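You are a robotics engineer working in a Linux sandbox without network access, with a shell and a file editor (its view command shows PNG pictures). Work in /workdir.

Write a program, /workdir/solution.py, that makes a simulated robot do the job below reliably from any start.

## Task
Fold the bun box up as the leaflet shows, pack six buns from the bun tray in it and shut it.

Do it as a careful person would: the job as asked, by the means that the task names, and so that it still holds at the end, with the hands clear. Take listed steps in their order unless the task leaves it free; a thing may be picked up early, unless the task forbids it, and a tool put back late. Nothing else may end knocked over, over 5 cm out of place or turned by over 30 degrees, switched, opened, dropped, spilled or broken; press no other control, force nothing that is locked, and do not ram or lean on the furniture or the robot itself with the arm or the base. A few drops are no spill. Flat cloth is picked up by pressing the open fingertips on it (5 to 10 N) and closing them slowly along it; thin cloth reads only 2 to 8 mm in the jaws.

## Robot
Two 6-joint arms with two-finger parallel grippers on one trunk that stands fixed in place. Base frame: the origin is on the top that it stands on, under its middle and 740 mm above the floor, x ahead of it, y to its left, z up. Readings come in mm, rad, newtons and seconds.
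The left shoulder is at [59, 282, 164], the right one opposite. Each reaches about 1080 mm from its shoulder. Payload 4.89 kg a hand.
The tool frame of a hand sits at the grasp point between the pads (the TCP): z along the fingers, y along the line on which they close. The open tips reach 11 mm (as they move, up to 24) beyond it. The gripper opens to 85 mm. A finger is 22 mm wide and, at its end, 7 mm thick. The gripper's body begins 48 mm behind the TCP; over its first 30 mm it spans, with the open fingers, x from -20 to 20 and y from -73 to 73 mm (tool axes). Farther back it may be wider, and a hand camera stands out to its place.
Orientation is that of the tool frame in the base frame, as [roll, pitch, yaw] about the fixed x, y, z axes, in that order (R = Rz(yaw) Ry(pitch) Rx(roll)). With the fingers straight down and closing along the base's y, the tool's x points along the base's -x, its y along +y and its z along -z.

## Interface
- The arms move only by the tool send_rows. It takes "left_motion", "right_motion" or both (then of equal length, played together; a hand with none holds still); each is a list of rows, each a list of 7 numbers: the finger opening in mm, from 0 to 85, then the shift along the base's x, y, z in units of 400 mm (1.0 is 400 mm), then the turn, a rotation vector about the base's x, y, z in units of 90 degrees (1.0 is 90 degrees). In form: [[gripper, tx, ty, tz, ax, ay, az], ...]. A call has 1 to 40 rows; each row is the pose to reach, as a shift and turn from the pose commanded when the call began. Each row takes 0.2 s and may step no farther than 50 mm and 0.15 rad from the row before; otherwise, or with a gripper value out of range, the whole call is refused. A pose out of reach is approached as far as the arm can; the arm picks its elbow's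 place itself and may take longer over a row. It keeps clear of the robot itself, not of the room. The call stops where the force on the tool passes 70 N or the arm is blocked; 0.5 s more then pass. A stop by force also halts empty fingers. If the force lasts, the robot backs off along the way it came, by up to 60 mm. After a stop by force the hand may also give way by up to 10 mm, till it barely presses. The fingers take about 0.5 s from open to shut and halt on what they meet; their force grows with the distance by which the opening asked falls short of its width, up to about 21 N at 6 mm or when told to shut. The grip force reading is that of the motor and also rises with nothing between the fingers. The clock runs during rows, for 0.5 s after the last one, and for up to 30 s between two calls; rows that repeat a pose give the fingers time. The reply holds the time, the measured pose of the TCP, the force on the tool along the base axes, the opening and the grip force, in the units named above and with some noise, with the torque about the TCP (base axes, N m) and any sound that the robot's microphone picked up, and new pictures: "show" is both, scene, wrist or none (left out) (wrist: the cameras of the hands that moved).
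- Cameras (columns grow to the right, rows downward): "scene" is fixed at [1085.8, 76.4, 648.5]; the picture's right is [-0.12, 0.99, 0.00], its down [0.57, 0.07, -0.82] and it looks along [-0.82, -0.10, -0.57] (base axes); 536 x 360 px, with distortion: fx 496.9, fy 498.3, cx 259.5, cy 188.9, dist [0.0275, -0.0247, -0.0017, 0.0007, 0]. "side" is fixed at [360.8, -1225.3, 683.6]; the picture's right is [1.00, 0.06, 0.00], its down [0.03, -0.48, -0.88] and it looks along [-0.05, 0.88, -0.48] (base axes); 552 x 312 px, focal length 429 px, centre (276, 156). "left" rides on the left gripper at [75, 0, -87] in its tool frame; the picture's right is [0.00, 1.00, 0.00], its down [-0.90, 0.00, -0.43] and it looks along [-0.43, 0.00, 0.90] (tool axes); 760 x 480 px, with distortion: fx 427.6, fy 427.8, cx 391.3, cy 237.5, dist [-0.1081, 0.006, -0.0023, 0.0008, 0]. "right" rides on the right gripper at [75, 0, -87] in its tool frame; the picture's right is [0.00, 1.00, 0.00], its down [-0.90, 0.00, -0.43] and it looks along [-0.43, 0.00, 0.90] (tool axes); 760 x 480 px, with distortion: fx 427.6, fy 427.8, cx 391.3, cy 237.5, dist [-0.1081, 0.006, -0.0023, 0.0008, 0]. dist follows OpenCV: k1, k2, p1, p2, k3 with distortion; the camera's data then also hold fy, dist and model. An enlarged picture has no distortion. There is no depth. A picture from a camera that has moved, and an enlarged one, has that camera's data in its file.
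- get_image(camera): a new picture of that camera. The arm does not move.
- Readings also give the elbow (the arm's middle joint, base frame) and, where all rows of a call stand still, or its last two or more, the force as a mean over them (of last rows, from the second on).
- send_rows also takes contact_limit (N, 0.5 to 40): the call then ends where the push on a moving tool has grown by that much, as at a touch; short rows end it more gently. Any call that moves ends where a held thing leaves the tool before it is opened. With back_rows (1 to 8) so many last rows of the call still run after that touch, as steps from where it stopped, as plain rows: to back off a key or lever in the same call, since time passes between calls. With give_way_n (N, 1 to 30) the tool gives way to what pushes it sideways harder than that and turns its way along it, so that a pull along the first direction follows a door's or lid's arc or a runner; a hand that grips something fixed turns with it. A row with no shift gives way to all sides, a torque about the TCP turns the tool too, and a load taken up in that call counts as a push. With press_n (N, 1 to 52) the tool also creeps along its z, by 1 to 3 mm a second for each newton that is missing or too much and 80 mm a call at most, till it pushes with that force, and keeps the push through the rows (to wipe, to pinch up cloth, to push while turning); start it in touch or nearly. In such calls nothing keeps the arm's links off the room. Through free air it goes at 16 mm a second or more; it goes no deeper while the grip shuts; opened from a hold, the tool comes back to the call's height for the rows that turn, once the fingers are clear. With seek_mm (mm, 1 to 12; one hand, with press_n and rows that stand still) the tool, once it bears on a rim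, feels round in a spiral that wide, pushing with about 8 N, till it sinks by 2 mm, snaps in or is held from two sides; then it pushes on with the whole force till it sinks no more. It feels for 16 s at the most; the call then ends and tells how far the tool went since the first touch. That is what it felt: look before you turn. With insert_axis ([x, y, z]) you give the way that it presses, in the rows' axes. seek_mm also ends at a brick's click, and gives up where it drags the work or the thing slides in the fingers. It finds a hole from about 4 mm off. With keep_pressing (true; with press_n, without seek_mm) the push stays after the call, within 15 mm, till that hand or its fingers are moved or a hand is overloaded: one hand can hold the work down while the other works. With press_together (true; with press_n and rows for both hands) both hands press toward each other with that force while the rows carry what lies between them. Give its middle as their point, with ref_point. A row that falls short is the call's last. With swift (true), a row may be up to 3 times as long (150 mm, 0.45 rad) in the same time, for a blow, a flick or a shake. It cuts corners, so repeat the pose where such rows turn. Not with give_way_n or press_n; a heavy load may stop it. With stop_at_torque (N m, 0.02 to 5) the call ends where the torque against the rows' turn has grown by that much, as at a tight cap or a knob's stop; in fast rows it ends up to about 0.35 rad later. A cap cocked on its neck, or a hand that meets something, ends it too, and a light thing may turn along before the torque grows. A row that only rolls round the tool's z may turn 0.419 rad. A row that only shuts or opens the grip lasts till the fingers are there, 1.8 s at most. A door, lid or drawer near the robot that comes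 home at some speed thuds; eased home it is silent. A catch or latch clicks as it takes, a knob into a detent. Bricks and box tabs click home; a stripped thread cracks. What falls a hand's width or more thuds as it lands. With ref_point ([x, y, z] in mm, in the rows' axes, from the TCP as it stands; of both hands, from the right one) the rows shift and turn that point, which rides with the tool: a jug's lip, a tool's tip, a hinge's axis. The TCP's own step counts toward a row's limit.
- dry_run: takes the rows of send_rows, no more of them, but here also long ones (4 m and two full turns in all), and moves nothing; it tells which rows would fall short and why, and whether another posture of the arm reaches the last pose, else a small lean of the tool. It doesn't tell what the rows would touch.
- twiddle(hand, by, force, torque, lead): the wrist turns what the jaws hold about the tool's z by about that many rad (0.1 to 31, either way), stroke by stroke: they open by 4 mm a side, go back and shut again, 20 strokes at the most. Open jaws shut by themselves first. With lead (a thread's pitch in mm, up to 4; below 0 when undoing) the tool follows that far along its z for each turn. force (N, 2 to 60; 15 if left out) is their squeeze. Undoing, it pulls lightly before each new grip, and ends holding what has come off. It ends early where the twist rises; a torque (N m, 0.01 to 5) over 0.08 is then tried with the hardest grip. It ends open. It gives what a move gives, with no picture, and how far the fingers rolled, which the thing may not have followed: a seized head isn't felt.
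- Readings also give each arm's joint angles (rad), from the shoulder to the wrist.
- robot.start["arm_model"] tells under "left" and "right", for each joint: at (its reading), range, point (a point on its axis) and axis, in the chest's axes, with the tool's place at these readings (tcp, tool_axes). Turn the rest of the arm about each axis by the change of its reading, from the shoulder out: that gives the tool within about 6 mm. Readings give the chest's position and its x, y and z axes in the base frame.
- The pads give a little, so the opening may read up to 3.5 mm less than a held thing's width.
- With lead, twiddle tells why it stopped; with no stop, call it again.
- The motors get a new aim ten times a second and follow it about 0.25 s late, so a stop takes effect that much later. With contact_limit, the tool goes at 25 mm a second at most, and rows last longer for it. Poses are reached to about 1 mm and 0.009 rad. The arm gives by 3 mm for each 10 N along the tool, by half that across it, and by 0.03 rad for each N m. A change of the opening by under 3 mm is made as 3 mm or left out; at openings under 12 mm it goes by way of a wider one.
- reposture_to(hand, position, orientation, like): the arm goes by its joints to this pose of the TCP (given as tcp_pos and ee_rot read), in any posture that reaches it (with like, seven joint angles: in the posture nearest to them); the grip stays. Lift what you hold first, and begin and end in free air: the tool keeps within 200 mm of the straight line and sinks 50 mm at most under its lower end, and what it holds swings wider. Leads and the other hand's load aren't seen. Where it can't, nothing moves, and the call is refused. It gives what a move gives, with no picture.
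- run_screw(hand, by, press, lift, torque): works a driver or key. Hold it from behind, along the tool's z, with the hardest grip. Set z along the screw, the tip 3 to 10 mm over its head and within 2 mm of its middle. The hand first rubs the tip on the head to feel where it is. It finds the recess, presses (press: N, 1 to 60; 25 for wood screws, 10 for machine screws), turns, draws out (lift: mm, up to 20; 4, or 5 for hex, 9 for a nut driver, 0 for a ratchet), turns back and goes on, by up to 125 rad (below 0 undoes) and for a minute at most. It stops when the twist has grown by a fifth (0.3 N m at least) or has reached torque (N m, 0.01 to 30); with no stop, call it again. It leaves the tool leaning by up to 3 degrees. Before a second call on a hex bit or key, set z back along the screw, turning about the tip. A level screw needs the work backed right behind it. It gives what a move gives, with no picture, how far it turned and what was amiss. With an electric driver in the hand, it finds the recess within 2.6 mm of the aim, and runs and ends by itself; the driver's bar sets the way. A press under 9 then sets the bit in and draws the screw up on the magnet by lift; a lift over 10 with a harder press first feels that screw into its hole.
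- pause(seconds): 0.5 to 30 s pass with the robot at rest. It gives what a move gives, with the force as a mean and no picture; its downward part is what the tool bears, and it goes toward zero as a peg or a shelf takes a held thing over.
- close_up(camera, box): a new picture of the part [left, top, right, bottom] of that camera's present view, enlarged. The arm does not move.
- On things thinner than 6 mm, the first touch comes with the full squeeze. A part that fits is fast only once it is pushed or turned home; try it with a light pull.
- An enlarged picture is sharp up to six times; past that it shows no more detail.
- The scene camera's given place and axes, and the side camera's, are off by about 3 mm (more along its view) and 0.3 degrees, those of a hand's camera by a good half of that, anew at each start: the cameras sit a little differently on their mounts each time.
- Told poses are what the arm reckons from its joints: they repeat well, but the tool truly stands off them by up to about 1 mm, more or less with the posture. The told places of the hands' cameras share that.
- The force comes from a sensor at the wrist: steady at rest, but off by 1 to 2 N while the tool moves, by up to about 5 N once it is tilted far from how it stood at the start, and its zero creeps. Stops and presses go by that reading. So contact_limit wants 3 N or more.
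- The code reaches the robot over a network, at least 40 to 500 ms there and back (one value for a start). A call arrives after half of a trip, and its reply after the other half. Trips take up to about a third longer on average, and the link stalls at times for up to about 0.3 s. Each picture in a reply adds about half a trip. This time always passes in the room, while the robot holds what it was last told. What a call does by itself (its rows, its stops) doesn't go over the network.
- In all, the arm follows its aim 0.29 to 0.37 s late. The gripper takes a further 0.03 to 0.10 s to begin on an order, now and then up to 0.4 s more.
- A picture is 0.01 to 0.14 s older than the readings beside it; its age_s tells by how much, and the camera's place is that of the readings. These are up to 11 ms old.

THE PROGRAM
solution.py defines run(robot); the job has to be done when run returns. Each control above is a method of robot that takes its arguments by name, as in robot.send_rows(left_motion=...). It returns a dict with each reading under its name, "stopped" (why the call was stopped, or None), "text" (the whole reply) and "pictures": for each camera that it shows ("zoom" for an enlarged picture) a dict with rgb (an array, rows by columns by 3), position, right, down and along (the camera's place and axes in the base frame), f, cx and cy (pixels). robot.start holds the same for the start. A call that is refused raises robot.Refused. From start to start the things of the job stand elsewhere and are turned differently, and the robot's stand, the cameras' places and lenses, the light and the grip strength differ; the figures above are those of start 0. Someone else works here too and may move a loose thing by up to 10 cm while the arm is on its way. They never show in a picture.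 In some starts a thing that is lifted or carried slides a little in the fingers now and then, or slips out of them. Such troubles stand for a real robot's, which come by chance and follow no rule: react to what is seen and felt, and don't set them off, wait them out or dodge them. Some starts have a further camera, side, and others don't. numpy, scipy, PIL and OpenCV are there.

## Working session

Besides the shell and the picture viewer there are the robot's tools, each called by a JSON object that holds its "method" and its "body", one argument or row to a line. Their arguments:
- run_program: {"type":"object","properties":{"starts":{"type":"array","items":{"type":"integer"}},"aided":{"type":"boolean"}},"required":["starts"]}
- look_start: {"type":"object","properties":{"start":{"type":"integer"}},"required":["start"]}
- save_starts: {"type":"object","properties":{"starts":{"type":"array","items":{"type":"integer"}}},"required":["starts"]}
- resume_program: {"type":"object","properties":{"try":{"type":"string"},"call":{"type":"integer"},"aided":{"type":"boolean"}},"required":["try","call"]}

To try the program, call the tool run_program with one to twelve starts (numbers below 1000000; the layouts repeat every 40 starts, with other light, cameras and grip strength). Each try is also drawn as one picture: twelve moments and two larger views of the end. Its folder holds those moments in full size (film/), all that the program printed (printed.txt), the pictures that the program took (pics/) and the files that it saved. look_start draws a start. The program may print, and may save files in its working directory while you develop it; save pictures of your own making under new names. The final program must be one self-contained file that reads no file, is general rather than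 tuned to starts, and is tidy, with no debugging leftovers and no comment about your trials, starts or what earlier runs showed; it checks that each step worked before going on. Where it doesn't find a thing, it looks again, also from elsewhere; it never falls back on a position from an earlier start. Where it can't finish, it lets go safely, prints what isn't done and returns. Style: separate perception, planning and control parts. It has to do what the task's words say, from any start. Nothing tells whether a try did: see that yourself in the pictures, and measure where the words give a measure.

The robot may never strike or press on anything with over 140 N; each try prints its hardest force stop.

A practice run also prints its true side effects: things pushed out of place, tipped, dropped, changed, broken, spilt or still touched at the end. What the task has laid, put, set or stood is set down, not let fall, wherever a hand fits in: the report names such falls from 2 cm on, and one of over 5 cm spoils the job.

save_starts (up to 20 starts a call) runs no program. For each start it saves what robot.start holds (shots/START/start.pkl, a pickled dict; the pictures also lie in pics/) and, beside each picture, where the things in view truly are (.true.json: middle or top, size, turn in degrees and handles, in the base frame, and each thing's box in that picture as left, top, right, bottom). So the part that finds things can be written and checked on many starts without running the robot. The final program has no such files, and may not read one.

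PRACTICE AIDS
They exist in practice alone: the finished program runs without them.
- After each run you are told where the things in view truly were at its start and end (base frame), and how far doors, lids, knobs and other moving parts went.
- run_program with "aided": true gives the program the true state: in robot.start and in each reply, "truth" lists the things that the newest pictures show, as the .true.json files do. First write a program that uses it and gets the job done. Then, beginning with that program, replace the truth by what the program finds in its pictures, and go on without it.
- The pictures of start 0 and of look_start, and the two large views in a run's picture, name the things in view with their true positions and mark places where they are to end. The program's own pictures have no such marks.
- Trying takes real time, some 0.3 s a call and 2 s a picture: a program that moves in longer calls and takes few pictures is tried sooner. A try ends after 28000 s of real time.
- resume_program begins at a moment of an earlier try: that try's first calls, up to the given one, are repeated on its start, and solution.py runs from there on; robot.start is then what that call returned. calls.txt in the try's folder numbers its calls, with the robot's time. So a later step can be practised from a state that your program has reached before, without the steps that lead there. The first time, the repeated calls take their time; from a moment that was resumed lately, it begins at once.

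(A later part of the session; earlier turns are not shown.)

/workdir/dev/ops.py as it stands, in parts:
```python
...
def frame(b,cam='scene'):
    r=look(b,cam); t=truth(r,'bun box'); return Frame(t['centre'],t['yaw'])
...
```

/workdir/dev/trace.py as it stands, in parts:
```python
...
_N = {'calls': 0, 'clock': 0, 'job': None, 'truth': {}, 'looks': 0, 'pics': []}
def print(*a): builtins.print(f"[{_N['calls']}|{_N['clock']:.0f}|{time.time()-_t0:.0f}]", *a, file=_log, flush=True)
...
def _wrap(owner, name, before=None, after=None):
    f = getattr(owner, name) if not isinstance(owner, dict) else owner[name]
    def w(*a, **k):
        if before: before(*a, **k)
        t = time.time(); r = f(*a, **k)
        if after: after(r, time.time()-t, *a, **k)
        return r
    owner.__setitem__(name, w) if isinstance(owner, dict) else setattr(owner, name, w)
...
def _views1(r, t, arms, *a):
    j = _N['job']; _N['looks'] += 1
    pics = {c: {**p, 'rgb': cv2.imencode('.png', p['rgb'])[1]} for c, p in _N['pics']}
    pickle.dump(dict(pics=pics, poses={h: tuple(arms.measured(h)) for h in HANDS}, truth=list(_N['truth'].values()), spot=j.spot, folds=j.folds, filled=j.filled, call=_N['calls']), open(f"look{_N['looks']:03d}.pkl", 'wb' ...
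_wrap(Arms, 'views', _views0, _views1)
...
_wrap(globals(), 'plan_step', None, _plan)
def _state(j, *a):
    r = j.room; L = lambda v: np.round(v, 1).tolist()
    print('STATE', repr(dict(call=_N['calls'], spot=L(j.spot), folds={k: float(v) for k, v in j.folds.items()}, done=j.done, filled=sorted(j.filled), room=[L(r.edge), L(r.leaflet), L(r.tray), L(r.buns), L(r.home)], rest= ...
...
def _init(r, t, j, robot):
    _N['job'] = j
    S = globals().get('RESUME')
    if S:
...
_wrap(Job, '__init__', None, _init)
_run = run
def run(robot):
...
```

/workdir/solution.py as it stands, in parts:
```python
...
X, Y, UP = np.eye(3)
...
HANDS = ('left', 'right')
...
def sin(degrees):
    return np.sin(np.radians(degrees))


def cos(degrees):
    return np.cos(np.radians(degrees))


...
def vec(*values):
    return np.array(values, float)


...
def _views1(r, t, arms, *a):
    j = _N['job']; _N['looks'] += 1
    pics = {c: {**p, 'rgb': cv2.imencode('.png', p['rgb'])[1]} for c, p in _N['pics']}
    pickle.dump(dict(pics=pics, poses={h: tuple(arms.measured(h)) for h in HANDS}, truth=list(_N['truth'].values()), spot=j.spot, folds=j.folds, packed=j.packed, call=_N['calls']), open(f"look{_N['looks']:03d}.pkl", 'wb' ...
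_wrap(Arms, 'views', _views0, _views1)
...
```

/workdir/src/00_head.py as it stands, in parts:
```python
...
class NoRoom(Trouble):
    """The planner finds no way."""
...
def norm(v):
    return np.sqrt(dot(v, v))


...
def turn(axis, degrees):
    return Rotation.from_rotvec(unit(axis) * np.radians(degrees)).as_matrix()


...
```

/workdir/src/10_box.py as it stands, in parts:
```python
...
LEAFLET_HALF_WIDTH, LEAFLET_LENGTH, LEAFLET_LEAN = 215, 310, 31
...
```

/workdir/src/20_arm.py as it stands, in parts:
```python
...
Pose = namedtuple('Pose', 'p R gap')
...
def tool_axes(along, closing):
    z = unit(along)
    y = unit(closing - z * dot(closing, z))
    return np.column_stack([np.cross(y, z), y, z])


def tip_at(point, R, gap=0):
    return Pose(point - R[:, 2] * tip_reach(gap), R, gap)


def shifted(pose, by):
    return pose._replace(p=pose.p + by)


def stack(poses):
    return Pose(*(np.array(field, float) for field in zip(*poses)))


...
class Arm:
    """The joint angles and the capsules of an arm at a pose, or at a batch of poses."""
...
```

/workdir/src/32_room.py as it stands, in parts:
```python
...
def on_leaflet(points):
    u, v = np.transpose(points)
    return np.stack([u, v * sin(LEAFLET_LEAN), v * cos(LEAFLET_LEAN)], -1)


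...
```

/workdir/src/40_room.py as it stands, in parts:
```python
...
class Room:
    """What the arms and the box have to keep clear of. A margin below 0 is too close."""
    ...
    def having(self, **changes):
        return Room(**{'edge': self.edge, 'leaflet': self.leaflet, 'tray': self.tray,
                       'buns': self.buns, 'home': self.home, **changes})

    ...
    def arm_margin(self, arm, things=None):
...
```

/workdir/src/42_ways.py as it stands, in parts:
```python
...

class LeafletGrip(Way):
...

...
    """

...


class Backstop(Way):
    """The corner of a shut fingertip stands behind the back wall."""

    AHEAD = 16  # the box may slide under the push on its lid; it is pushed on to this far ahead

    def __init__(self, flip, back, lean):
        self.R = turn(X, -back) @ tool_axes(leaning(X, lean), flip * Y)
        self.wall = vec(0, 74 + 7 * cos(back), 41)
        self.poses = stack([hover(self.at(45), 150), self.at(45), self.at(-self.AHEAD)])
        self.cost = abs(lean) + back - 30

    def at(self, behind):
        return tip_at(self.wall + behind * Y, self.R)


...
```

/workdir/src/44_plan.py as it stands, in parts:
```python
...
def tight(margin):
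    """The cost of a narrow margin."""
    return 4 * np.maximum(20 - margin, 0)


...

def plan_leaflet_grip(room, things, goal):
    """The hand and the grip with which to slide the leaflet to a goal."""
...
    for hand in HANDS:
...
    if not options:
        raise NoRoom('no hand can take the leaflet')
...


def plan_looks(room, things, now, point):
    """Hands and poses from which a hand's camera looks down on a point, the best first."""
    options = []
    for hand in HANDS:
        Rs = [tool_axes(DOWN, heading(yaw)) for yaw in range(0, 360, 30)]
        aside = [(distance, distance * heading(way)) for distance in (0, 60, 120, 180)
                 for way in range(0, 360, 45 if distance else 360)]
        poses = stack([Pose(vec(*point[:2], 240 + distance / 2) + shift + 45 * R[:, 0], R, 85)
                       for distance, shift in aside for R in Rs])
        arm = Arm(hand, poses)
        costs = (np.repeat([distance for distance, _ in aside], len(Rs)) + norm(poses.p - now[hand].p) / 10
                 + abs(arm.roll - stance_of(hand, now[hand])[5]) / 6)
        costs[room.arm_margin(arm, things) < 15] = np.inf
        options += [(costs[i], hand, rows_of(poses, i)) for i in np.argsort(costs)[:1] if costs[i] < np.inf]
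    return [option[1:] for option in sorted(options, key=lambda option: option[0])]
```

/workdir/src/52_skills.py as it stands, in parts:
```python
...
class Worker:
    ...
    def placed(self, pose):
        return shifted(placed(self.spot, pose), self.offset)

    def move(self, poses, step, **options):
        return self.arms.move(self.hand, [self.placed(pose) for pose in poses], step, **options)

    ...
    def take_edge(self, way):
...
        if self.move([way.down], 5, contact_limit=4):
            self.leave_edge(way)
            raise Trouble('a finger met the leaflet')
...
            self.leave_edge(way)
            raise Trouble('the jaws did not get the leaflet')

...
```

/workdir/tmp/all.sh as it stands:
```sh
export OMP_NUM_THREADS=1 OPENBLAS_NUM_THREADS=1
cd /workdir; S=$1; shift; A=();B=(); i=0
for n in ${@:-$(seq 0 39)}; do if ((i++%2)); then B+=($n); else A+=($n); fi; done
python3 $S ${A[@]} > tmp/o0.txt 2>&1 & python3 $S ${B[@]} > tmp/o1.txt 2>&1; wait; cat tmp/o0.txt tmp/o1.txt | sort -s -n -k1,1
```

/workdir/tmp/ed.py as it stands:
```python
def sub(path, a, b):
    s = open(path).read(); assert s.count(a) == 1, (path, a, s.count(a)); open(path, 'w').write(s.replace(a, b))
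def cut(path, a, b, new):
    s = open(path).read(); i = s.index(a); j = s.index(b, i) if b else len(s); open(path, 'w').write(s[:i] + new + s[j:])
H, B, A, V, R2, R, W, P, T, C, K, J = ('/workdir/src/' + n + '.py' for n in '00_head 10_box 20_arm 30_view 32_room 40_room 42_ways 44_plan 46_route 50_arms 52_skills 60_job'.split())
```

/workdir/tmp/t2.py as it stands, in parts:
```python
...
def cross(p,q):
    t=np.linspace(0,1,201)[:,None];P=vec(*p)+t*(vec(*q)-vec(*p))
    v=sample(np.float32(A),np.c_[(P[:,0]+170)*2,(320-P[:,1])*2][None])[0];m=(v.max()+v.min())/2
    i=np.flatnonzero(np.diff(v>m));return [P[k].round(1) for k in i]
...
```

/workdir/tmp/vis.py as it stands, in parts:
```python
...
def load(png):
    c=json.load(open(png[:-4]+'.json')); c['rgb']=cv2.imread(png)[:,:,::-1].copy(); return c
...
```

```bash
cd /workdir && cat tmp/ed.py && cd tmp && python3 - <<'E'
from ed import *
cut(W,'class LeafletGrip(Way):','class Backstop(Way):','''class LeafletGrip(Way):
    """The jaws pinch the leaflet's top edge; the poses are in the leaflet's frame.

    To keep off the wall the hand slants along the edge, and stands more upright than the board.
    """

    def __init__(self, across, slant, upright, flip):
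        along, up = on_leaflet([(sin(slant), -cos(slant)), (0, 1)]) @ turn(X, upright).T
        tip = on_leaflet([(across, LEAFLET_LENGTH - 8 - 18 * cos(slant))])[0]
        self.down = tip_at(tip, tool_axes(along, flip * np.cross(X, up)))._replace(gap=66)
        self.poses = stack([shifted(self.down, 85 * UP), self.down])
        self.cost = 2 * upright + abs(slant) / 4 + abs(across) / 20


''')
cut(P,'def plan_leaflet_grip(','def plan_looks(','''def plan_leaflet_grip(room, things, goal):
    """The hand and the grip with which to slide the leaflet to a goal."""
    grips = [LeafletGrip(*way) for way in itertools.product(
        range(-180, 181, 45), (-58, -45, -25, 0, 25, 45, 58), (0, 10, 20, 31), (1, -1))]
    poses, options = stack([grip.poses for grip in grips]), []
    for hand in HANDS:
        margins = np.minimum(*(each.arm_margin(Arm(hand, placed(each.leaflet, poses)), things).min(1)
                               for each in (room, room.having(leaflet=goal))))
        options += [(grip.cost + tight(margin + 5), hand, grip)
                    for grip, margin in zip(grips, margins) if margin > 0]
    if not options:
        raise NoRoom('no hand can take the leaflet')
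    return min(options, key=lambda option: option[0])[1:]


''')
sub(K,'''"""Goes along the leaflet's face until the jaws are round its edge, and shuts them."""
        if self.move([way.down], 5, contact_limit=4):''','''"""Goes down until the jaws are round the leaflet's edge, and shuts them."""
        if self.move([way.down], 5, contact_limit=4):''')
sub(K,'if not 0.3 < self.arms.grip(self.hand, 0) < 14:','if not 0.3 < self.arms.grip(self.hand, 0) < 25:')
E
cd /workdir && python3 - <<'E'
s=open('dev/trace.py').read()
s=s.replace("packed=j.packed, call","filled=j.filled, call")
a=s.index('def _state(');b=s.index('_run = run')
s=s[:a]+'''def _state(j, *a):
    r = j.room; L = lambda v: np.round(v, 1).tolist()
    print('STATE', repr(dict(call=_N['calls'], spot=L(j.spot), folds={k: float(v) for k, v in j.folds.items()}, done=j.done, filled=sorted(j.filled), room=[L(r.edge), L(r.leaflet), L(r.tray), L(r.buns), L(r.home)], rest={h: [np.round(v, 4).tolist() for v in p] for h, p in j.rest.items()})))
for _n in ('next_step', 'slide_leaflet', 'tidy_up'): _wrap(Job, _n, _state)
_wrap(globals(), 'search_leaflet', None, lambda r, t, *a: print('LEAFLET', r[0], f'{r[1]:.1f} {t:.1f}s'))
_wrap(globals(), 'search_table_edge', None, lambda r, t, *a: print('EDGE', r[0], f'{r[1]:.1f} {t:.1f}s'))
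_wrap(globals(), 'search_tray', None, lambda r, t, *a: print('TRAY', r[0], np.round(r[1] * 100), _N['truth'].get('bun tray', {}).get('centre'), _N['truth'].get('bun tray', {}).get('yaw')))
_wrap(globals(), 'plan_leaflet_grip', None, lambda r, t, room, things, goal: print('LGRIP', r[0], r[1].down.p, r[1].down.R[:, 2] * 100, r[1].cost, room.leaflet, goal))
def _buns(r, t, *a):
    T = [vec(*v['centre']) for k, v in _N['truth'].items() if k[0] == 'bun']
    print('BUNS', len(r), 'of', len(T), [(np.round(b[:2]).tolist(), T and round(float(min(norm(b[:2] - x[:2]) for x in T)), 1)) for b in r])
_wrap(globals(), 'find_buns', None, _buns)
def _init(r, t, j, robot):
    _N['job'] = j
    S = globals().get('RESUME')
    if S:
        _N['calls'] = S['call']; j.spot = vec(*S['spot']); j.folds, j.done, j.filled = S['folds'], S['done'], set(S['filled'])
        edge, leaflet, tray, buns, home = S['room']
        j.room = Room(vec(*edge), vec(*leaflet), vec(*tray), [vec(*v) for v in buns], None if home == leaflet else vec(*home))
        j.rest = {h: Pose(np.array(p), np.array(R), g) for h, (p, R, g) in S['rest'].items()}
_wrap(Job, '__init__', None, _init)
'''+s[b:]
open('dev/trace.py','w').write(s)
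E
bash tmp/all.sh tmp/mock.py 0 1 5 7 11 12 16 24 34 38 2>&1 | cut -c1-700
```

```text
def sub(path, a, b):
    s = open(path).read(); assert s.count(a) == 1, (path, a, s.count(a)); open(path, 'w').write(s.replace(a, b))
def cut(path, a, b, new):
    s = open(path).read(); i = s.index(a); j = s.index(b, i) if b else len(s); open(path, 'w').write(s[:i] + new + s[j:])
H, B, A, V, R2, R, W, P, T, C, K, J = ('/workdir/src/' + n + '.py' for n in '00_head 10_box 20_arm 30_view 32_room 40_room 42_ways 44_plan 46_route 50_arms 52_skills 60_job'.split())
0 L130 rwR >l(138,-183,3) lwR rbeL >l(213,-133,18) rfeR >l(263,-133,23) lbeR >l(313,-183,78) lfeL frR rwiL >l(338,-183,73) flR >l(338,-183,43) lwiR >l(363,-158,78) baR >l(313,-158,68) buL buL buL buL buL buL >l(263,-158,58) liR L130 | 282 calls 874s sim, 62s cpu []
1 L130 >l(35,-260,32) rwL >l(10,-280,22) lwR >rt(-115,-255,122) rbeR >r(60,-205,87) rfeL >r(-15,-205,127) lfeL >r(60,-130,-138) lbeL >r(-40,-205,-118) frR >r(-40,-205,-98) flR lwiL >r(-65,-255,-58) rwiR >r(160,-205,-98) baL buL buL buL buL buL buL liR L130 | 300 calls 978s sim, 54s cpu ['carry/drag:l:26,-7', 'drag/lift:l:26,-7']
5 L80 rwL >r(43,-153,21) lwR >l(93,-128,46) rfeL >r(18,-178,26) lbeR >r(193,-228,51) rbeL >l(268,-178,86) lfeL frR flR >l(293,-178,86) rwiL >l(118,-228,76) lwiR >l(-7,-203,81) baR >r(-157,-203,51) buR buR buR buR buR buR >r(-282,-253,-59) liR L80 | 299 calls 1009s sim, 63s cpu ['shut/back_up:r:87,-7', 'shut/tuck_flap:r:29,-5']
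7 L105 rwL >l(250,-80,22) lwR rfeL rbeL >l(300,-80,37) lbeR >l(325,-80,57) lfeR frL lwiR rwiL >l(400,-130,57) flR >l(400,-130,82) baR >l(350,-105,82) buL buL buL buL buL buL >l(325,-80,72) liR L105 | 272 calls 881s sim, 38s cpu ['hover_over/travel:l:-4,25']
11 L80 rwL >l(60,-150,20) lwR >l(35,-200,15) lbeR >l(60,-175,25) rfeL >l(110,-125,25) rbeL >l(-90,-175,-25) lfeR >r(-90,-200,-50) frR flL rwiR >r(-65,-225,-85) lwiL >r(185,-200,-110) baR buL buL buL buL buL buL liR L80 | 274 calls 874s sim, 50s cpu []
12 L80 rwL >l(59,-151,23) lwR >l(134,-126,43) rfeR rbeL >l(184,-126,88) lfeL >l(384,-126,118) lbeR frL rwiL >l(409,-101,98) flR lwiR baR >l(359,-101,118) buL buL buL buL buL buL >l(334,-101,-162) liL L80 | 269 calls 876s sim, 45s cpu []
16 L105 rwL >r(18,-161,23) lwR >r(18,-186,23) lbeR rfeL >r(-107,-236,-47) lfeR >rt(-82,-211,103) rbeR >r(218,-211,73) frR >l(218,-211,83) flR >l(118,-236,73) lwiR >l(118,-111,128) rwiR >l(-7,-211,83) baR >r(-157,-186,53) buR buR buR buR buR buR >r(-282,-236,-62) liR L105 | 306 calls 1010s sim, 81s cpu ['leave/lift:l:-13,32', 'hover_over/travel:r:-6,19']
24 L105 rwL lwR lbeR rfeL >l(110,-190,12) rbeL >l(-90,-190,-43) lfeR >l(-90,-190,-48) frR flL >r(10,-215,-68) lwiL rwiR >r(110,-165,-83) baL >r(160,-190,-93) buL buL buL buL buL buL liR L105 | 281 calls 972s sim, 87s cpu []
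34 L80 rwL >l(51,-154,20) lwR >r(26,-179,25) lbeR rfeL >r(176,-229,45) rbeL >r(76,-179,125) lfeL >l(151,-204,-160) frL >l(151,-204,100) flR >l(151,-179,110) rwiR >l(101,-229,75) lwiR >l(1,-204,80) baR >r(-149,-204,50) buR buR buR buR buR buR >r(-274,-229,-65) liR L80 | 305 calls 1012s sim, 58s cpu []
38 L105 rwL >l(232,-137,108) lwR lfeL rfeL rbeR >l(307,-62,68) lbeL >l(282,-62,68) frL lwiR >l(357,-137,73) rwiL flR >l(357,-137,83) baR >l(332,-112,83) buL buL buL buL buL buL >l(307,-87,93) liL L105 | 269 calls 852s sim, 57s cpu []
```

```bash
cd /workdir && ./mkd
```

```text
(no output)
```

{"method": "run_program", "body": {
  "starts": [0,5,12,2,18,9,10,13],
  "aided": true
}}

```text
start 0: the program ran to its end; ended at 371 s after 136 calls; force stops 0; side effects: none; picture: runs/053_start0/film.png
truly, at the start (base frame, mm): bun box middle [188.0, -233.0, 2.0], turned 13.0 degrees; bun middle [361.0, 187.0, 18.0], turned -74.0 degrees; bun box inside top [188.0, -231.0, 3.0], turned 13.0 degrees; bun middle [502.0, 44.0, 18.0], turned 85.0 degrees; bun middle [416.0, 16.0, 18.0], turned 18.0 degrees; bun middle [474.0, 130.0, 18.0], turned -141.0 degrees; bun middle [446.0, 215.0, 18.0], turned -7.0 degrees; bun middle [388.0, 102.0, 18.0], turned 152.0 degrees; bun tray middle [431.0, 116.0, 6.0], turned 18.0 degrees; bun box right front ear middle [332.0, -303.0, 2.0], turned to -0.0 degrees (shut 90.0, open 0.0); bun box right side middle [310.0, -205.0, 2.0], turned to 0.0 degrees (shut 90.0, open 0.0); bun box right back ear middle [288.0, -109.0, 2.0], turned to 0.0 degrees (shut 90.0, open 0.0)
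truly, at the end (base frame, mm): bun box middle [188.0, -233.0, 2.0], turned 13.0 degrees; bun middle [361.0, 187.0, 18.0], turned -74.0 degrees; bun box inside top [188.0, -231.0, 3.0], turned 13.0 degrees; bun middle [502.0, 44.0, 18.0], turned 85.0 degrees; bun middle [416.0, 16.0, 18.0], turned 18.0 degrees; bun middle [474.0, 130.0, 18.0], turned -141.0 degrees; bun middle [446.0, 215.0, 18.0], turned -7.0 degrees; bun middle [388.0, 102.0, 18.0], turned 152.0 degrees; bun tray middle [431.0, 116.0, 6.0], turned 18.0 degrees; bun box leaflet middle [-165.0, 167.0, 133.0], turned 52.0 degrees; bun box left lid wing middle [34.0, -65.0, 2.0], turned to 0.0 degrees (shut 90.0, open 0.0); bun box left back ear middle [45.0, -163.0, 2.0], turned to 0.0 degrees (shut 90.0, open 0.0); bun box left side middle [67.0, -260.0, 2.0], turned to 0.0 degrees (shut 90.0, open 0.0); bun box lid middle [145.0, -43.0, 2.0], turned to -0.0 degrees (shut 90.0, open 0.0); bun box lid flap middle [126.0, 44.0, 2.0], turned to 0.0 degrees (shut 90.0, open 0.0)
truly, parts that move: bun box right front ear turns from 90 (shut) to 0 (open) degrees: -0 at the start, -0 to -0 on the way, -0 at the end; bun box right side turns from 90 (shut) to 0 (open) degrees: 0 at the start, 0 to 0 on the way, 0 at the end; bun box right back ear turns from 90 (shut) to 0 (open) degrees: 0 at the start, 0 to 0 on the way, 0 at the end; bun box right lid wing turns from 90 (shut) to 0 (open) degrees: 0 at the start, 0 to 0 on the way, 0 at the end; bun box front wall turns from 90 (shut) to 0 (open) degrees: -0 at the start, -0 to -0 on the way, -0 at the end; bun box wall top turns from 90 (shut) to 0 (open) degrees: -0 at the start, -0 to -0 on the way, -0 at the end; bun box inner wall turns from 90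 (shut) to 0 (open) degrees: -0 at the start, -0 to -0 on the way, -0 at the end; bun box back wall turns from 90 (shut) to 0 (open) degrees: -0 at the start, -0 to -0 on the way, -0 at the end

start 5: the program ran to its end; ended at 184 s after 73 calls; force stops 0; side effects: none; picture: runs/053_start5/film.png
truly, at the start (base frame, mm): bun box middle [143.0, -253.0, 2.0], turned 41.0 degrees; bun middle [267.0, 19.0, 18.0], turned -15.0 degrees; bun box inside top [142.0, -252.0, 3.0], turned 41.0 degrees; bun middle [315.0, 193.0, 18.0], turned -107.0 degrees; bun middle [402.0, 169.0, 18.0], turned -40.0 degrees; bun middle [291.0, 106.0, 18.0], turned 119.0 degrees; bun middle [354.0, -5.0, 18.0], turned 52.0 degrees; bun middle [378.0, 82.0, 18.0], turned -174.0 degrees; bun tray middle [334.0, 94.0, 6.0], turned -15.0 degrees; bun box right front ear middle [302.0, -248.0, 2.0], turned to -0.0 degrees (shut 90.0, open 0.0); bun box right side middle [237.0, -172.0, 2.0], turned to 0.0 degrees (shut 90.0, open 0.0)
truly, at the end (base frame, mm): bun box middle [143.0, -253.0, 2.0], turned 41.0 degrees; bun middle [267.0, 19.0, 18.0], turned -15.0 degrees; bun box inside top [142.0, -252.0, 3.0], turned 41.0 degrees; bun middle [315.0, 193.0, 18.0], turned -107.0 degrees; bun middle [402.0, 169.0, 18.0], turned -40.0 degrees; bun middle [291.0, 106.0, 18.0], turned 119.0 degrees; bun middle [354.0, -5.0, 18.0], turned 52.0 degrees; bun middle [378.0, 82.0, 18.0], turned -174.0 degrees; bun tray middle [334.0, 94.0, 6.0], turned -15.0 degrees; bun box right front ear middle [302.0, -248.0, 2.0], turned to -0.0 degrees (shut 90.0, open 0.0); bun box right side middle [237.0, -172.0, 2.0], turned to 0.0 degrees (shut 90.0, open 0.0)
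truly, parts that move: bun box right front ear turns from 90 (shut) to 0 (open) degrees: -0 at the start, -0 to -0 on the way, -0 at the end; bun box right side turns from 90 (shut) to 0 (open) degrees: 0 at the start, 0 to 0 on the way, 0 at the end; bun box inner wall turns from 90 (shut) to 0 (open) degrees: -0 at the start, -0 to -0 on the way, -0 at the end; bun box wall top turns from 90 (shut) to 0 (open) degrees: -0 at the start, -0 to -0 on the way, -0 at the end; bun box front wall turns from 90 (shut) to 0 (open) degrees: -0 at the start, -0 to -0 on the way, -0 at the end; bun box lid flap turns from 90 (shut) to 0 (open) degrees: 0 at the start, 0 to 0 on the way, 0 at the end; bun box left lid wing turns from 90 (shut) to 0 (open) degrees: 0 at the start, 0 to 0 on the way, 0 at the end; bun box lid turns from 90 (shut) to 0 (open) degrees: -0 at the start, -0 to -0 on the way, -0 at the end

start 12: the program ran to its end; ended at 223 s after 79 calls; force stops 0; side effects: none; picture: runs/053_start12/film.png
truly, at the start (base frame, mm): bun box middle [109.0, -226.0, 2.0], turned 38.0 degrees; bun middle [260.0, 64.0, 18.0], turned -6.0 degrees; bun box inside top [108.0, -225.0, 3.0], turned 38.0 degrees; bun middle [319.0, 177.0, 18.0], turned 61.0 degrees; bun middle [346.0, 91.0, 18.0], turned 128.0 degrees; bun middle [405.0, 203.0, 18.0], turned -165.0 degrees; bun middle [432.0, 117.0, 18.0], turned -98.0 degrees; bun middle [233.0, 150.0, 18.0], turned -73.0 degrees; spelt name plate middle [753.0, 583.0, 28.0], turned 45.0 degrees; wheat name plate middle [714.0, 622.0, 28.0], turned 45.0 degrees; bun tray middle [332.0, 134.0, 6.0], turned -73.0 degrees; bun box right front ear middle [268.0, -228.0, 2.0], turned to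 -0.0 degrees (shut 90.0, open 0.0); rye starter jar middle [661.0, 675.0, 49.0], turned 45.0 degrees
truly, at the end (base frame, mm): bun box middle [109.0, -226.0, 2.0], turned 38.0 degrees; bun middle [260.0, 64.0, 18.0], turned -6.0 degrees; bun box inside top [108.0, -225.0, 3.0], turned 38.0 degrees; bun middle [319.0, 177.0, 18.0], turned 61.0 degrees; bun middle [346.0, 91.0, 18.0], turned 128.0 degrees; bun middle [405.0, 203.0, 18.0], turned -165.0 degrees; bun middle [432.0, 117.0, 18.0], turned -98.0 degrees; bun middle [233.0, 150.0, 18.0], turned -73.0 degrees; spelt name plate middle [753.0, 583.0, 28.0], turned 45.0 degrees; wheat name plate middle [714.0, 622.0, 28.0], turned 45.0 degrees; bun tray middle [332.0, 134.0, 6.0], turned -73.0 degrees; bun box right front ear middle [268.0, -228.0, 2.0], turned to -0.0 degrees (shut 90.0, open 0.0); rye starter jar middle [661.0, 675.0, 49.0], turned 45.0 degrees
truly, parts that move: bun box right front ear turns from 90 (shut) to 0 (open) degrees: -0 at the start, -0 to -0 on the way, -0 at the end; bun box right side turns from 90 (shut) to 0 (open) degrees: 0 at the start, 0 to 0 on the way, 0 at the end; bun box inner wall turns from 90 (shut) to 0 (open) degrees: -0 at the start, -0 to -0 on the way, -0 at the end; bun box wall top turns from 90 (shut) to 0 (open) degrees: -0 at the start, -0 to -0 on the way, -0 at the end; bun box left lid wing turns from 90 (shut) to 0 (open) degrees: 0 at the start, 0 to 0 on the way, 0 at the end; bun box left back ear turns from 90 (shut) to 0 (open) degrees: 0 at the start, 0 to 0 on the way, 0 at the end; bun box lid turns from 90 (shut) to 0 (open) degrees: 0 at the start, 0 to 0 on the way, 0 at the end; bun box back wall turns from 90 (shut) to 0 (open)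 degrees: -0 at the start, -0 to -0 on the way, -0 at the end

start 2: the program ran to its end; ended at 1130 s after 535 calls; force stops 0; side effects: none; picture: runs/053_start2/film.png
truly, at the start (base frame, mm): bun box middle [398.0, -159.0, 2.0], turned 87.0 degrees; bun middle [301.0, 208.0, 18.0], turned 84.0 degrees; bun box inside top [396.0, -159.0, 3.0], turned 87.0 degrees; bun middle [221.0, 249.0, 18.0], turned -50.0 degrees; bun middle [423.0, 247.0, 18.0], turned 151.0 degrees; bun middle [343.0, 288.0, 18.0], turned 17.0 degrees; bun middle [381.0, 167.0, 18.0], turned -142.0 degrees; bun middle [263.0, 329.0, 18.0], turned -117.0 degrees; bun box right front ear middle [504.0, -39.0, 2.0], turned to -0.0 degrees (shut 90.0, open 0.0); bun box inner wall middle [555.0, -166.0, 2.0], turned to -0.0 degrees (shut 90.0, open 0.0); bun box wall top middle [526.0, -165.0, 2.0], turned to -0.0 degrees (shut 90.0, open 0.0); bun box front wall middle [498.0, -164.0, 2.0], turned to -0.0 degrees (shut 90.0, open 0.0); bun box right side middle [404.0, -34.0, 2.0], turned to 0.0 degrees (shut 90.0, open 0.0); bun box right back ear middle [305.0, -30.0, 2.0], turned to 0.0 degrees (shut 90.0, open 0.0); bun box left front ear middle [492.0, -288.0, 2.0], turned to -0.0 degrees (shut 90.0, open 0.0); bun box back wall middle [298.0, -154.0, 2.0], turned to -0.0 degrees (shut 90.0, open 0.0)
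truly, at the end (base frame, mm): bun box middle [351.0, -61.0, 2.0], turned 87.0 degrees; bun middle [316.0, -117.0, 17.0], turned -117.0 degrees; bun box inside top [349.0, -61.0, 3.0], turned 87.0 degrees; bun middle [321.0, -2.0, 17.0], turned 82.0 degrees; bun middle [318.0, -60.0, 17.0], turned 177.0 degrees; bun middle [367.0, -122.0, 17.0], turned -33.0 degrees; bun middle [263.0, 329.0, 18.0], turned -117.0 degrees; bun middle [221.0, 249.0, 18.0], turned -50.0 degrees; bun box wall top middle [422.0, -65.0, 53.0], turned to 84.5 degrees (shut 90.0, open 0.0); bun box front wall middle [425.0, -65.0, 27.0], turned to 89.5 degrees (shut 90.0, open 0.0); bun box right front ear middle [426.0, 5.0, 27.0], turned to 89.6 degrees (shut 90.0, open 0.0); bun box inner wall middle [418.0, -65.0, 28.0], turned to 94.6 degrees (shut 90.0, open 0.0); bun box left front ear middle [418.0, -135.0, 27.0], turned to 89.6 degrees (shut 90.0, open 0.0); bun box right side middle [357.0, 38.0, 27.0], turned to 89.9 degrees (shut 90.0, open 0.0); bun box left side middle [346.0, -160.0, 27.0], turned to 89.6 degrees (shut 90.0, open 0.0); bun box right back ear middle [283.0, 14.0, 27.0], turned to 86.4 degrees (shut 90.0, open 0.0)
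truly, parts that move: bun box right front ear turns from 90 (shut) to 0 (open) degrees: -0 at the start, -61.9 to 143.1 on the way, 89.6 at the end; bun box inner wall turns from 90 (shut) to 0 (open) degrees: -0 at the start, -0 to 109.3 on the way, 94.6 at the end; bun box wall top turns from 90 (shut) to 0 (open) degrees: -0 at the start, -0 to 97.4 on the way, 84.5 at the end; bun box front wall turns from 90 (shut) to 0 (open) degrees: -0 at the start, -0 to 90.3 on the way, 89.5 at the end; bun box right side turns from 90 (shut) to 0 (open) degrees: 0 at the start, 0 to 155.7 on the way, 89.9 at the end; bun box right back ear turns from 90 (shut) to 0 (open) degrees: 0 at the start, -61.9 to 144 on the way, 86.4 at the end; bun box left front ear turns from 90 (shut) to 0 (open) degrees: -0 at the start, -68.6 to 147.9 on the way, 89.6 at the end; bun box back wall turns from 90 (shut) to 0 (open) degrees: -0 at the start, -0.2 to 43 on the way, 42.3 at the end

start 18: the program ran to its end; ended at 37 s after 29 calls; force stops 0; side effects: none; picture: runs/053_start18/film.png
truly, at the start (base frame, mm): bun box middle [207.0, -122.0, 2.0], turned 128.0 degrees; bun middle [422.0, 179.0, 18.0], turned 106.0 degrees; bun box inside top [205.0, -123.0, 3.0], turned 128.0 degrees; bun middle [337.0, 151.0, 18.0], turned 173.0 degrees; bun middle [309.0, 237.0, 18.0], turned 39.0 degrees; bun middle [366.0, 350.0, 18.0], turned -162.0 degrees; bun middle [394.0, 265.0, 18.0], turned -28.0 degrees; bun middle [280.0, 322.0, 18.0], turned -95.0 degrees; bun box left front ear middle [362.0, -158.0, 2.0], turned to -0.0 degrees (shut 90.0, open 0.0); bun box inner wall middle [330.0, -25.0, 2.0], turned to -0.0 degrees (shut 90.0, open 0.0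); bun tray middle [351.0, 251.0, 6.0], turned -162.0 degrees; bun box wall top middle [308.0, -42.0, 2.0], turned to -0.0 degrees (shut 90.0, open 0.0); bun box front wall middle [285.0, -60.0, 2.0], turned to -0.0 degrees (shut 90.0, open 0.0); bun box left side middle [283.0, -220.0, 2.0], turned to 0.0 degrees (shut 90.0, open 0.0); bun box right front ear middle [209.0, 38.0, 2.0], turned to -0.0 degrees (shut 90.0, open 0.0)
truly, at the end (base frame, mm): bun box middle [207.0, -122.0, 2.0], turned 128.0 degrees; bun middle [422.0, 179.0, 18.0], turned 106.0 degrees; bun box inside top [205.0, -123.0, 3.0], turned 128.0 degrees; bun middle [337.0, 151.0, 18.0], turned 173.0 degrees; bun middle [309.0, 237.0, 18.0], turned 39.0 degrees; bun middle [366.0, 350.0, 18.0], turned -162.0 degrees; bun middle [394.0, 265.0, 18.0], turned -28.0 degrees; bun middle [280.0, 322.0, 18.0], turned -95.0 degrees; bun box inner wall middle [330.0, -25.0, 2.0], turned to -0.0 degrees (shut 90.0, open 0.0); bun box wall top middle [308.0, -42.0, 2.0], turned to -0.0 degrees (shut 90.0, open 0.0); bun box front wall middle [285.0, -60.0, 2.0], turned to -0.0 degrees (shut 90.0, open 0.0); bun box left front ear middle [362.0, -158.0, 2.0], turned to -0.0 degrees (shut 90.0, open 0.0); bun tray middle [351.0, 251.0, 6.0], turned -162.0 degrees; bun box left side middle [283.0, -220.0, 2.0], turned to 0.0 degrees (shut 90.0, open 0.0); bun box right front ear middle [209.0, 38.0, 2.0], turned to -0.0 degrees (shut 90.0, open 0.0); bun box right side middle [130.0, -23.0, 2.0], turned to 0.0 degrees (shut 90.0, open 0.0)
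truly, parts that move: bun box left front ear turns from 90 (shut) to 0 (open) degrees: -0 at the start, -0 to -0 on the way, -0 at the end; bun box inner wall turns from 90 (shut) to 0 (open) degrees: -0 at the start, -0 to -0 on the way, -0 at the end; bun box wall top turns from 90 (shut) to 0 (open) degrees: -0 at the start, -0 to -0 on the way, -0 at the end; bun box front wall turns from 90 (shut) to 0 (open) degrees: -0 at the start, -0 to -0 on the way, -0 at the end; bun box left side turns from 90 (shut) to 0 (open) degrees: 0 at the start, 0 to 0 on the way, 0 at the end; bun box right front ear turns from 90 (shut) to 0 (open) degrees: -0 at the start, -0 to -0 on the way, -0 at the end; bun box right side turns from 90 (shut) to 0 (open) degrees: 0 at the start, 0 to 0 on the way, 0 at the end

start 9: the program ran to its end; ended at 58 s after 48 calls; force stops 0; side effects: none; picture: runs/053_start9/film.png
truly, at the start (base frame, mm): bun box middle [84.0, -156.0, 2.0], turned 51.0 degrees; bun middle [474.0, 163.0, 18.0], turned -47.0 degrees; bun box inside top [82.0, -155.0, 3.0], turned 51.0 degrees; bun middle [406.0, -4.0, 18.0], turned 45.0 degrees; bun middle [357.0, 114.0, 18.0], turned 112.0 degrees; bun middle [391.0, 197.0, 18.0], turned -114.0 degrees; bun middle [323.0, 30.0, 18.0], turned -22.0 degrees; bun middle [440.0, 80.0, 18.0], turned 179.0 degrees; bun tray middle [399.0, 97.0, 6.0], turned -22.0 degrees
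truly, at the end (base frame, mm): bun box middle [84.0, -156.0, 2.0], turned 51.0 degrees; bun middle [474.0, 163.0, 18.0], turned -47.0 degrees; bun box inside top [82.0, -155.0, 3.0], turned 51.0 degrees; bun middle [406.0, -4.0, 18.0], turned 45.0 degrees; bun middle [357.0, 114.0, 18.0], turned 112.0 degrees; bun middle [391.0, 197.0, 18.0], turned -114.0 degrees; bun middle [323.0, 30.0, 18.0], turned -22.0 degrees; bun middle [440.0, 80.0, 18.0], turned 179.0 degrees; bun tray middle [399.0, 97.0, 6.0], turned -22.0 degrees
truly, parts that move: bun box right front ear turns from 90 (shut) to 0 (open) degrees: -0 at the start, -0 to -0 on the way, -0 at the end; bun box inner wall turns from 90 (shut) to 0 (open) degrees: -0 at the start, -0 to -0 on the way, -0 at the end

start 10: the program ran to its end; ended at 1727 s after 746 calls; force stops 0; side effects: none; picture: runs/053_start10/film.png
truly, at the start (base frame, mm): bun box middle [143.0, -176.0, 2.0], turned 38.0 degrees; bun middle [346.0, 119.0, 18.0], turned 12.0 degrees; bun box inside top [142.0, -175.0, 3.0], turned 38.0 degrees; bun middle [299.0, 43.0, 18.0], turned 79.0 degrees; bun middle [376.0, -4.0, 18.0], turned -147.0 degrees; bun middle [222.0, 90.0, 18.0], turned -55.0 degrees; bun middle [423.0, 72.0, 18.0], turned 146.0 degrees; bun middle [270.0, 166.0, 18.0], turned -122.0 degrees; bun box right front ear middle [302.0, -179.0, 2.0], turned to -0.0 degrees (shut 90.0, open 0.0); bun tray middle [323.0, 81.0, 6.0], turned -122.0 degrees; bun box inner wall middle [239.0, -300.0, 2.0], turned to -0.0 degrees (shut 90.0, open 0.0); bun box wall top middle [221.0, -278.0, 2.0], turned to -0.0 degrees (shut 90.0, open 0.0); bun box right side middle [241.0, -100.0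, 2.0], turned to 0.0 degrees (shut 90.0, open 0.0); bun box front wall middle [204.0, -255.0, 2.0], turned to -0.0 degrees (shut 90.0, open 0.0); spelt name plate middle [753.0, 583.0, 28.0], turned 45.0 degrees
truly, at the end (base frame, mm): bun box middle [169.0, -82.0, 2.0], turned -123.0 degrees; bun middle [234.0, -67.0, 17.0], turned 7.0 degrees; bun box inside top [171.0, -83.0, 3.0], turned -123.0 degrees; bun middle [167.0, -147.0, 17.0], turned -152.0 degrees; bun middle [194.0, -101.0, 17.0], turned -110.0 degrees; bun middle [178.0, -19.0, 17.0], turned -4.0 degrees; bun middle [224.0, -32.0, 30.0], turned -128.0 degrees; bun middle [163.0, -145.0, 46.0], turned -123.0 degrees; bun box lid flap middle [331.0, -185.0, 166.0], turned to 51.8 degrees (shut 90.0, open 0.0); bun box left lid wing middle [338.0, -78.0, 105.0], turned to 92.1 degrees (shut 90.0, open 0.0); bun box lid middle [299.0, -164.0, 91.0], turned to 8.9 degrees (shut 90.0, open 0.0); bun box right lid wing middle [238.0, -236.0, 105.0], turned to 92.2 degrees (shut 90.0, open 0.0); bun box back wall middle [248.0, -132.0, 19.0], turned to 43.1 degrees (shut 90.0, open 0.0); bun tray middle [323.0, 81.0, 6.0], turned -122.0 degrees; bun box left back ear middle [269.0, -61.0, 27.0], turned to 86.3 degrees (shut 90.0, open 0.0); bun box right back ear middle [193.0, -180.0, 27.0], turned to 86.2 degrees (shut 90.0, open 0.0)
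truly, parts that move: bun box right front ear turns from 90 (shut) to 0 (open) degrees: -0 at the start, -68.2 to 145.3 on the way, 89.6 at the end; bun box inner wall turns from 90 (shut) to 0 (open) degrees: -0 at the start, -0 to 109.1 on the way, 91.8 at the end; bun box wall top turns from 90 (shut) to 0 (open) degrees: -0 at the start, -0 to 97.4 on the way, 87.4 at the end; bun box right side turns from 90 (shut) to 0 (open) degrees: 0 at the start, 0 to 157.6 on the way, 89.7 at the end; bun box front wall turns from 90 (shut) to 0 (open) degrees: -0 at the start, -0 to 90.4 on the way, 89.4 at the end; bun box right back ear turns from 90 (shut) to 0 (open) degrees: 0 at the start, -68.2 to 142.1 on the way, 86.2 at the end; bun box right lid wing turns from 90 (shut) to 0 (open) degrees: 0 at the start, 0 to 154.7 on the way, 92.2 at the end; bun box back wall turns from 90 (shut) to 0 (open) degrees: -0 at the start, -0.2 to 45.1 on the way, 43.1 at the end

start 13: the program ran to its end; ended at 808 s after 353 calls; force stops 0; side effects: none; picture: runs/053_start13/film.png
truly, at the start (base frame, mm): bun box middle [89.0, -204.0, 2.0], turned 61.0 degrees; bun middle [387.0, 114.0, 18.0], turned -48.0 degrees; bun box inside top [87.0, -203.0, 3.0], turned 61.0 degrees; bun middle [335.0, -2.0, 18.0], turned 19.0 degrees; bun middle [419.0, 30.0, 18.0], turned -115.0 degrees; bun middle [503.0, 61.0, 18.0], turned 111.0 degrees; bun middle [303.0, 82.0, 18.0], turned 86.0 degrees; bun middle [471.0, 146.0, 18.0], turned 178.0 degrees; bun tray middle [403.0, 72.0, 6.0], turned 111.0 degrees; bun box right front ear middle [236.0, -143.0, 2.0], turned to -0.0 degrees (shut 90.0, open 0.0); bun box inner wall middle [226.0, -280.0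, 2.0], turned to -0.0 degrees (shut 90.0, open 0.0); bun box wall top middle [202.0, -266.0, 2.0], turned to -0.0 degrees (shut 90.0, open 0.0); bun box front wall middle [176.0, -252.0, 2.0], turned to -0.0 degrees (shut 90.0, open 0.0)
truly, at the end (base frame, mm): bun box middle [229.0, -268.0, 2.0], turned 70.0 degrees; bun middle [387.0, 114.0, 18.0], turned -48.0 degrees; bun box inside top [228.0, -267.0, 3.0], turned 70.0 degrees; bun middle [335.0, -2.0, 18.0], turned 19.0 degrees; bun middle [419.0, 30.0, 18.0], turned -115.0 degrees; bun middle [503.0, 61.0, 18.0], turned 111.0 degrees; bun middle [303.0, 82.0, 18.0], turned 86.0 degrees; bun middle [471.0, 146.0, 18.0], turned 178.0 degrees; bun tray middle [403.0, 72.0, 6.0], turned 111.0 degrees; bun box right front ear middle [320.0, -227.0, 27.0], turned to 89.6 degrees (shut 90.0, open 0.0); bun box wall top middle [296.0, -292.0, 53.0], turned to 90.1 degrees (shut 90.0, open 0.0); bun box front wall middle [299.0, -293.0, 27.0], turned to 89.4 degrees (shut 90.0, open 0.0); bun box inner wall middle [293.0, -291.0, 27.0], turned to 89.1 degrees (shut 90.0, open 0.0); bun box right side middle [263.0, -175.0, 27.0], turned to 90.5 degrees (shut 90.0, open 0.0); bun box left front ear middle [272.0, -358.0, 27.0], turned to 89.6 degrees (shut 90.0, open 0.0); bun box right back ear middle [185.0, -177.0, 27.0], turned to 85.8 degrees (shut 90.0, open 0.0)
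truly, parts that move: bun box right front ear turns from 90 (shut) to 0 (open) degrees: -0 at the start, -67.2 to 147 on the way, 89.6 at the end; bun box inner wall turns from 90 (shut) to 0 (open) degrees: -0 at the start, -0 to 108.5 on the way, 89.1 at the end; bun box wall top turns from 90 (shut) to 0 (open) degrees: -0 at the start, -0 to 97.5 on the way, 90.1 at the end; bun box front wall turns from 90 (shut) to 0 (open) degrees: -0 at the start, -0 to 90.5 on the way, 89.4 at the end; bun box right side turns from 90 (shut) to 0 (open) degrees: 0 at the start, 0 to 157.3 on the way, 90.5 at the end; bun box lid flap turns from 90 (shut) to 0 (open) degrees: 0 at the start, 0 to 100.7 on the way, 52.3 at the end; bun box lid turns from 90 (shut) to 0 (open) degrees: 0 at the start, 0 to 0.4 on the way, 0.1 at the end; bun box left lid wing turns from 90 (shut) to 0 (open) degrees: 0 at the start, 0 to 154.8 on the way, 92.3 at the end
```

```bash
cd /workdir && ./sum 053
```

```text
== 053_start0 [136|371|297] END 
  !right hand: out of reach. @19
  
  !right hand: out of reach. @28
  
  !right hand: out of reach. @37
  
  !right hand: out of reach. @46
  
  ... 12 troubles
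== 053_start10 [746|1727|2242] END rw-l@11 >lw-r@33 >lbe-r@69 >rfe-l@99 >rbe-l@129 >lfe-r@166 fr-r@202 fl-l@233 >rwi-r@255 >lwi-l@288 
  !left wing has not stayed. @321
  lwi-l@326 >ba-r@348 bu-l@383 bu-l@399 bu-l@415 
  !jaws did not get bun. @420
  bu-l@433 
  !left hand: stopped in row 14 (left hand): held thing left tool; commanded pose is now measured one. @446
  bu-l@459 bu-l@474 bu-l@494 
  !left hand: stopped in row 12 (left hand): held thing left tool; commanded pose is now measured one. @507
  >bu-r@520 bu-r@548 bu-l@562 
  ... 10 troubles
== 053_start12 [79|223|186] END 
  !right hand: out of reach. @19
  
  !right hand: out of reach. @26
  
  !right hand: out of reach. @35
  
  !right hand: out of reach. @45
  
  ... 6 troubles
== 053_start13 [353|808|1195] END >rw-l@11 >lw-r@52 rfe-r@86 rbe-l@103 >lfe-r@120 >lbe-r@151 >fr-r@181 >rwi-l@224 >lwi-r@258 >fl-r@293 
  !no room for back. @325
  
  !no room for back. @330
  
  !no room for back. @335
  
  !no room for back. @340
  
  ... 6 troubles
== 053_start18 [29|10|70] END 
  !no room for left wall. @11
  
  !no room for left wall. @14
  
  !no room for left wall. @17
  
  !no room for left wall. @20
  
  ... 6 troubles
== 053_start2 [535|1130|1435] END lw-r@11 rw-l@32 lfe-l@53 rfe-l@70 rbe-l@88 lbe-r@105 fr-r@122 fl-r@151 rwi-l@172 lwi-r@194 
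  !DRY right hand would fall short: row 4, 5, 6, 7, 8, 9, 10, 11, 12 (row 4: arm would meet robot's body; short b @202
  
  !right hand would not get through. @202
  >lwi-r@207 ba-l@241 bu-l@260 bu-l@276 bu-l@290 bu-l@304 bu-l@318 
  !left hand: out of reach. @322
  bu-l@340 
  !bun has been moved. @345
  >bu-l@367 
  ... 8 troubles
== 053_start5 [73|184|164] END 
  !right hand: out of reach. @18
  
  !right hand: out of reach. @26
  
  !right hand: out of reach. @34
  
  !right hand: out of reach. @42
  
  ... 6 troubles
== 053_start9 [48|58|73] END 
  !leaflet is not to be seen. @16
  
  !leaflet is not to be seen. @21
  
  !leaflet is not to be seen. @26
  
  !leaflet is not to be seen. @31
  
  ... 6 troubles
```

```bash
cd /workdir && for s in 0 5 12 9 18; do echo "== $s"; ./lg 053_start$s 0 19 'LEAFLET|EDGE|TRAY|LGRIP|fit|fly|out of|travel' | cut -c1-260| head -14; done; python3 -c "
import pickle,numpy as np
W=pickle.load(open('tmp/worlds.pkl','rb'))
for n in (0,5,12,9,18,13): print(n,{k:np.round(v).tolist() for k,v in W[n].items()})"
```

```text
== 0
11 look4 fit [186.5 -233.5 12.8] share 0.96 sd 1.6 ERR [-1.5 -0.5 -0.2] tilt 0 0.4s {}
11 TRAY [430. 114. 18.] [70. 67. 68. 75. 73. 75.] [431.0,116.0,6.0] 18.0
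11 LEAFLET [-86.5 88.9 48.8] 16.6 3.2s
11 EDGE [309.7 -306.8 45.3] 135.4 4.9s
12 travel l 14 [432.9 430.8 272.9] F [0.9,0.4,-0.7] g 85.3 0.0 
13 travel r 13 [357.6 -83.9 314.7] F [-0.1,0.5,0.2] g 85.3 0.1 
16 LEAFLET [-130.6 109.3 54.8] 6.0 0.0s
16 LGRIP right [-17. 157.7 262.5] [70.7 -36.4 -60.6] 11.25 [-130.6 109.3 54.8] [-155.7 10. 48.8]
17 travel l 3 [432.7 430.5 271.9] F [0.1,-0.1,-0.5] g 85.3 0.0 
18 travel r 23 [41.1 35.7 326.3] F [0.4,0.1,0.1] g 65.9 0.0 
19 travel r 23 [-267.8 211.1 347.1] F [0.2,0.9,-0.1] g 65.9 0.0 right hand out of reach,approached as far as the arm can: row 13 (row 13: the arm would meet the robots body; short by 12.0 mm and 0.035 rad)
19 Trying again: the right hand: out of reach.
== 5
11 look4 fit [142.9 -255.1 40.9] share 0.95 sd 1.8 ERR [-0.1 -2.1 -0.1] tilt 0 0.3s {}
11 TRAY [334. 94. 164.] [71. 72. 71. 71. 66. 67.] [334.0,94.0,6.0] -15.0
11 LEAFLET [-196.4 139.4 38.4] 12.4 3.7s
11 EDGE [269.9 -271.3 44.9] 132.6 6.9s
12 travel l 14 [595.7 124. 288.6] F [0.2,0.1,0.4] O[3,0,-1] g 85.2 0.1 
13 travel r 14 [316.7 -248.3 321.7] F [-0.4,-0.6,0.4] g 85.2 0.0 
16 LEAFLET [-204.8 145.1 40.9] 5.5 0.0s
16 LGRIP right [114.6 153.1 263.2] [84.8 -10.1 -52.] 61.25 [-204.8 145.1 40.9] [-259.1 89.7 38.4]
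17 travel l 3 [595.9 123.8 287.5] F [0.1,0.0,0.0] g 85.2 0.1 
18 travel r 37 [-59.6 313.4 309.2] F [-0.2,-0.8,1.3] g 66.0 0.0 right hand out of reach,approached as far as the arm can: row 35 (row 35: the arm would meet the robots body; short by 21.0 mm and 0.122 rad)
18 Trying again: the right hand: out of reach.
19 travel l 3 [595.7 123.9 287.5] F [-0.1,0.4,0.2] g 85.2 0.1 
== 12
11 look4 fit [105.6 -227.8 38.] share 0.92 sd 1.9 ERR [-3.4 -1.8 -0.] tilt 0 0.6s {}
11 TRAY [334. 134. 108.] [72. 72. 68. 62. 72. 69.] [332.0,134.0,6.0] -73.0
11 LEAFLET [-184.9 112.7 44.] 11.4 3.4s
11 EDGE [311.7 -306.5 45.5] 200.7 4.7s
12 travel l 14 [714. 151.7 280.2] F [0.0,0.1,0.1] O[4,-1,0] g 85.0 0.2 
13 travel r 13 [393.1 -257.2 289.7] F [0.1,1.1,-0.4] g 85.0 0.0 
16 LEAFLET [-178.9 108.7 45.] 5.5 0.0s
16 LGRIP right [-45. 146.3 267.4] [0. -0. -100.] 64.25 [-178.9 108.7 45.] [-242.5 57.1 44.]
17 travel l 3 [714.8 150.9 280.] F [0.1,0.3,0.2] g 85.0 0.1 
18 travel r 40 [-138.3 190.6 221.2] F [1.3,0.6,1.1] g 65.9 0.1 
19 travel r 22 [-112.9 393.8 289.5] F [0.5,0.4,0.3] g 65.9 0.0 right hand out of reach,approached as far as the arm can: row 17 (row 17: the arm would meet the robots body; short by 4.0 mm and 0.035 rad)
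19 Trying again: the right hand: out of reach.
== 9
11 look4 fit [81.6 -158.3 51.3] share 0.91 sd 1.7 ERR [-2.4 -2.3 0.3] tilt 0 0.2s {}
11 TRAY [394. 98. 156.] [72. 65. 66. 66. 68. 72.] None None
11 LEAFLET [-173.9 159.9 37.8] 9.4 2.7s
11 EDGE [305.7 -308.1 44.8] 170.2 6.6s
12 travel l 15 [604.4 -17.6 329.9] F [0.1,-0.4,-0.2] g 85.2 0.1 
13 travel r 13 [298.4 -350.7 336.7] F [0.1,0.2,0.7] g 85.2 0.1 
16 LEAFLET [-226.1 181. 51.3] 1.5 0.1s
17 travel l 3 [604.3 -17.7 329.] F [0.4,-0.2,0.0] g 85.2 0.0 
18 travel r 3 [298. -351.6 336.4] F [0.0,0.3,0.7] g 85.2 0.0 
== 18
11 look4 fit [204.9 -123.1 127.9] share 0.90 sd 1.8 ERR [-2.1 -1.1 -0.1] tilt 0 0.3s {}
11 TRAY [346. 250. 18.] [73. 71. 77. 67. 67. 74.] [351.0,251.0,6.0] -162.0
11 LEAFLET [-17.4 -213.1 161.9] 5.4 4.1s
11 EDGE [-3.4 505. 180.4] 52.5 6.1s
14 look5 fit [204. -123.9 127.8] share 0.92 sd 2.3 ERR [-3. -1.9 -0.2] tilt 0 0.2s {}
17 look6 fit [204. -124. 127.8] share 0.92 sd 2.3 ERR [-3. -2. -0.2] tilt 0 0.1s {}AttributeError: 'dict' object has no attribute 'rint'

The above exception was the direct cause of the following exception:

Traceback (most recent call last):
  File "<string>", line 4, in <module>
    for n in (0,5,12,9,18,13): print(n,{k:np.round(v).tolist() for k,v in W[n].items()})
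                                          ~~~~~~~~^^^
TypeError: loop of ufunc does not support argument 0 of type dict which has no callable rint method
```

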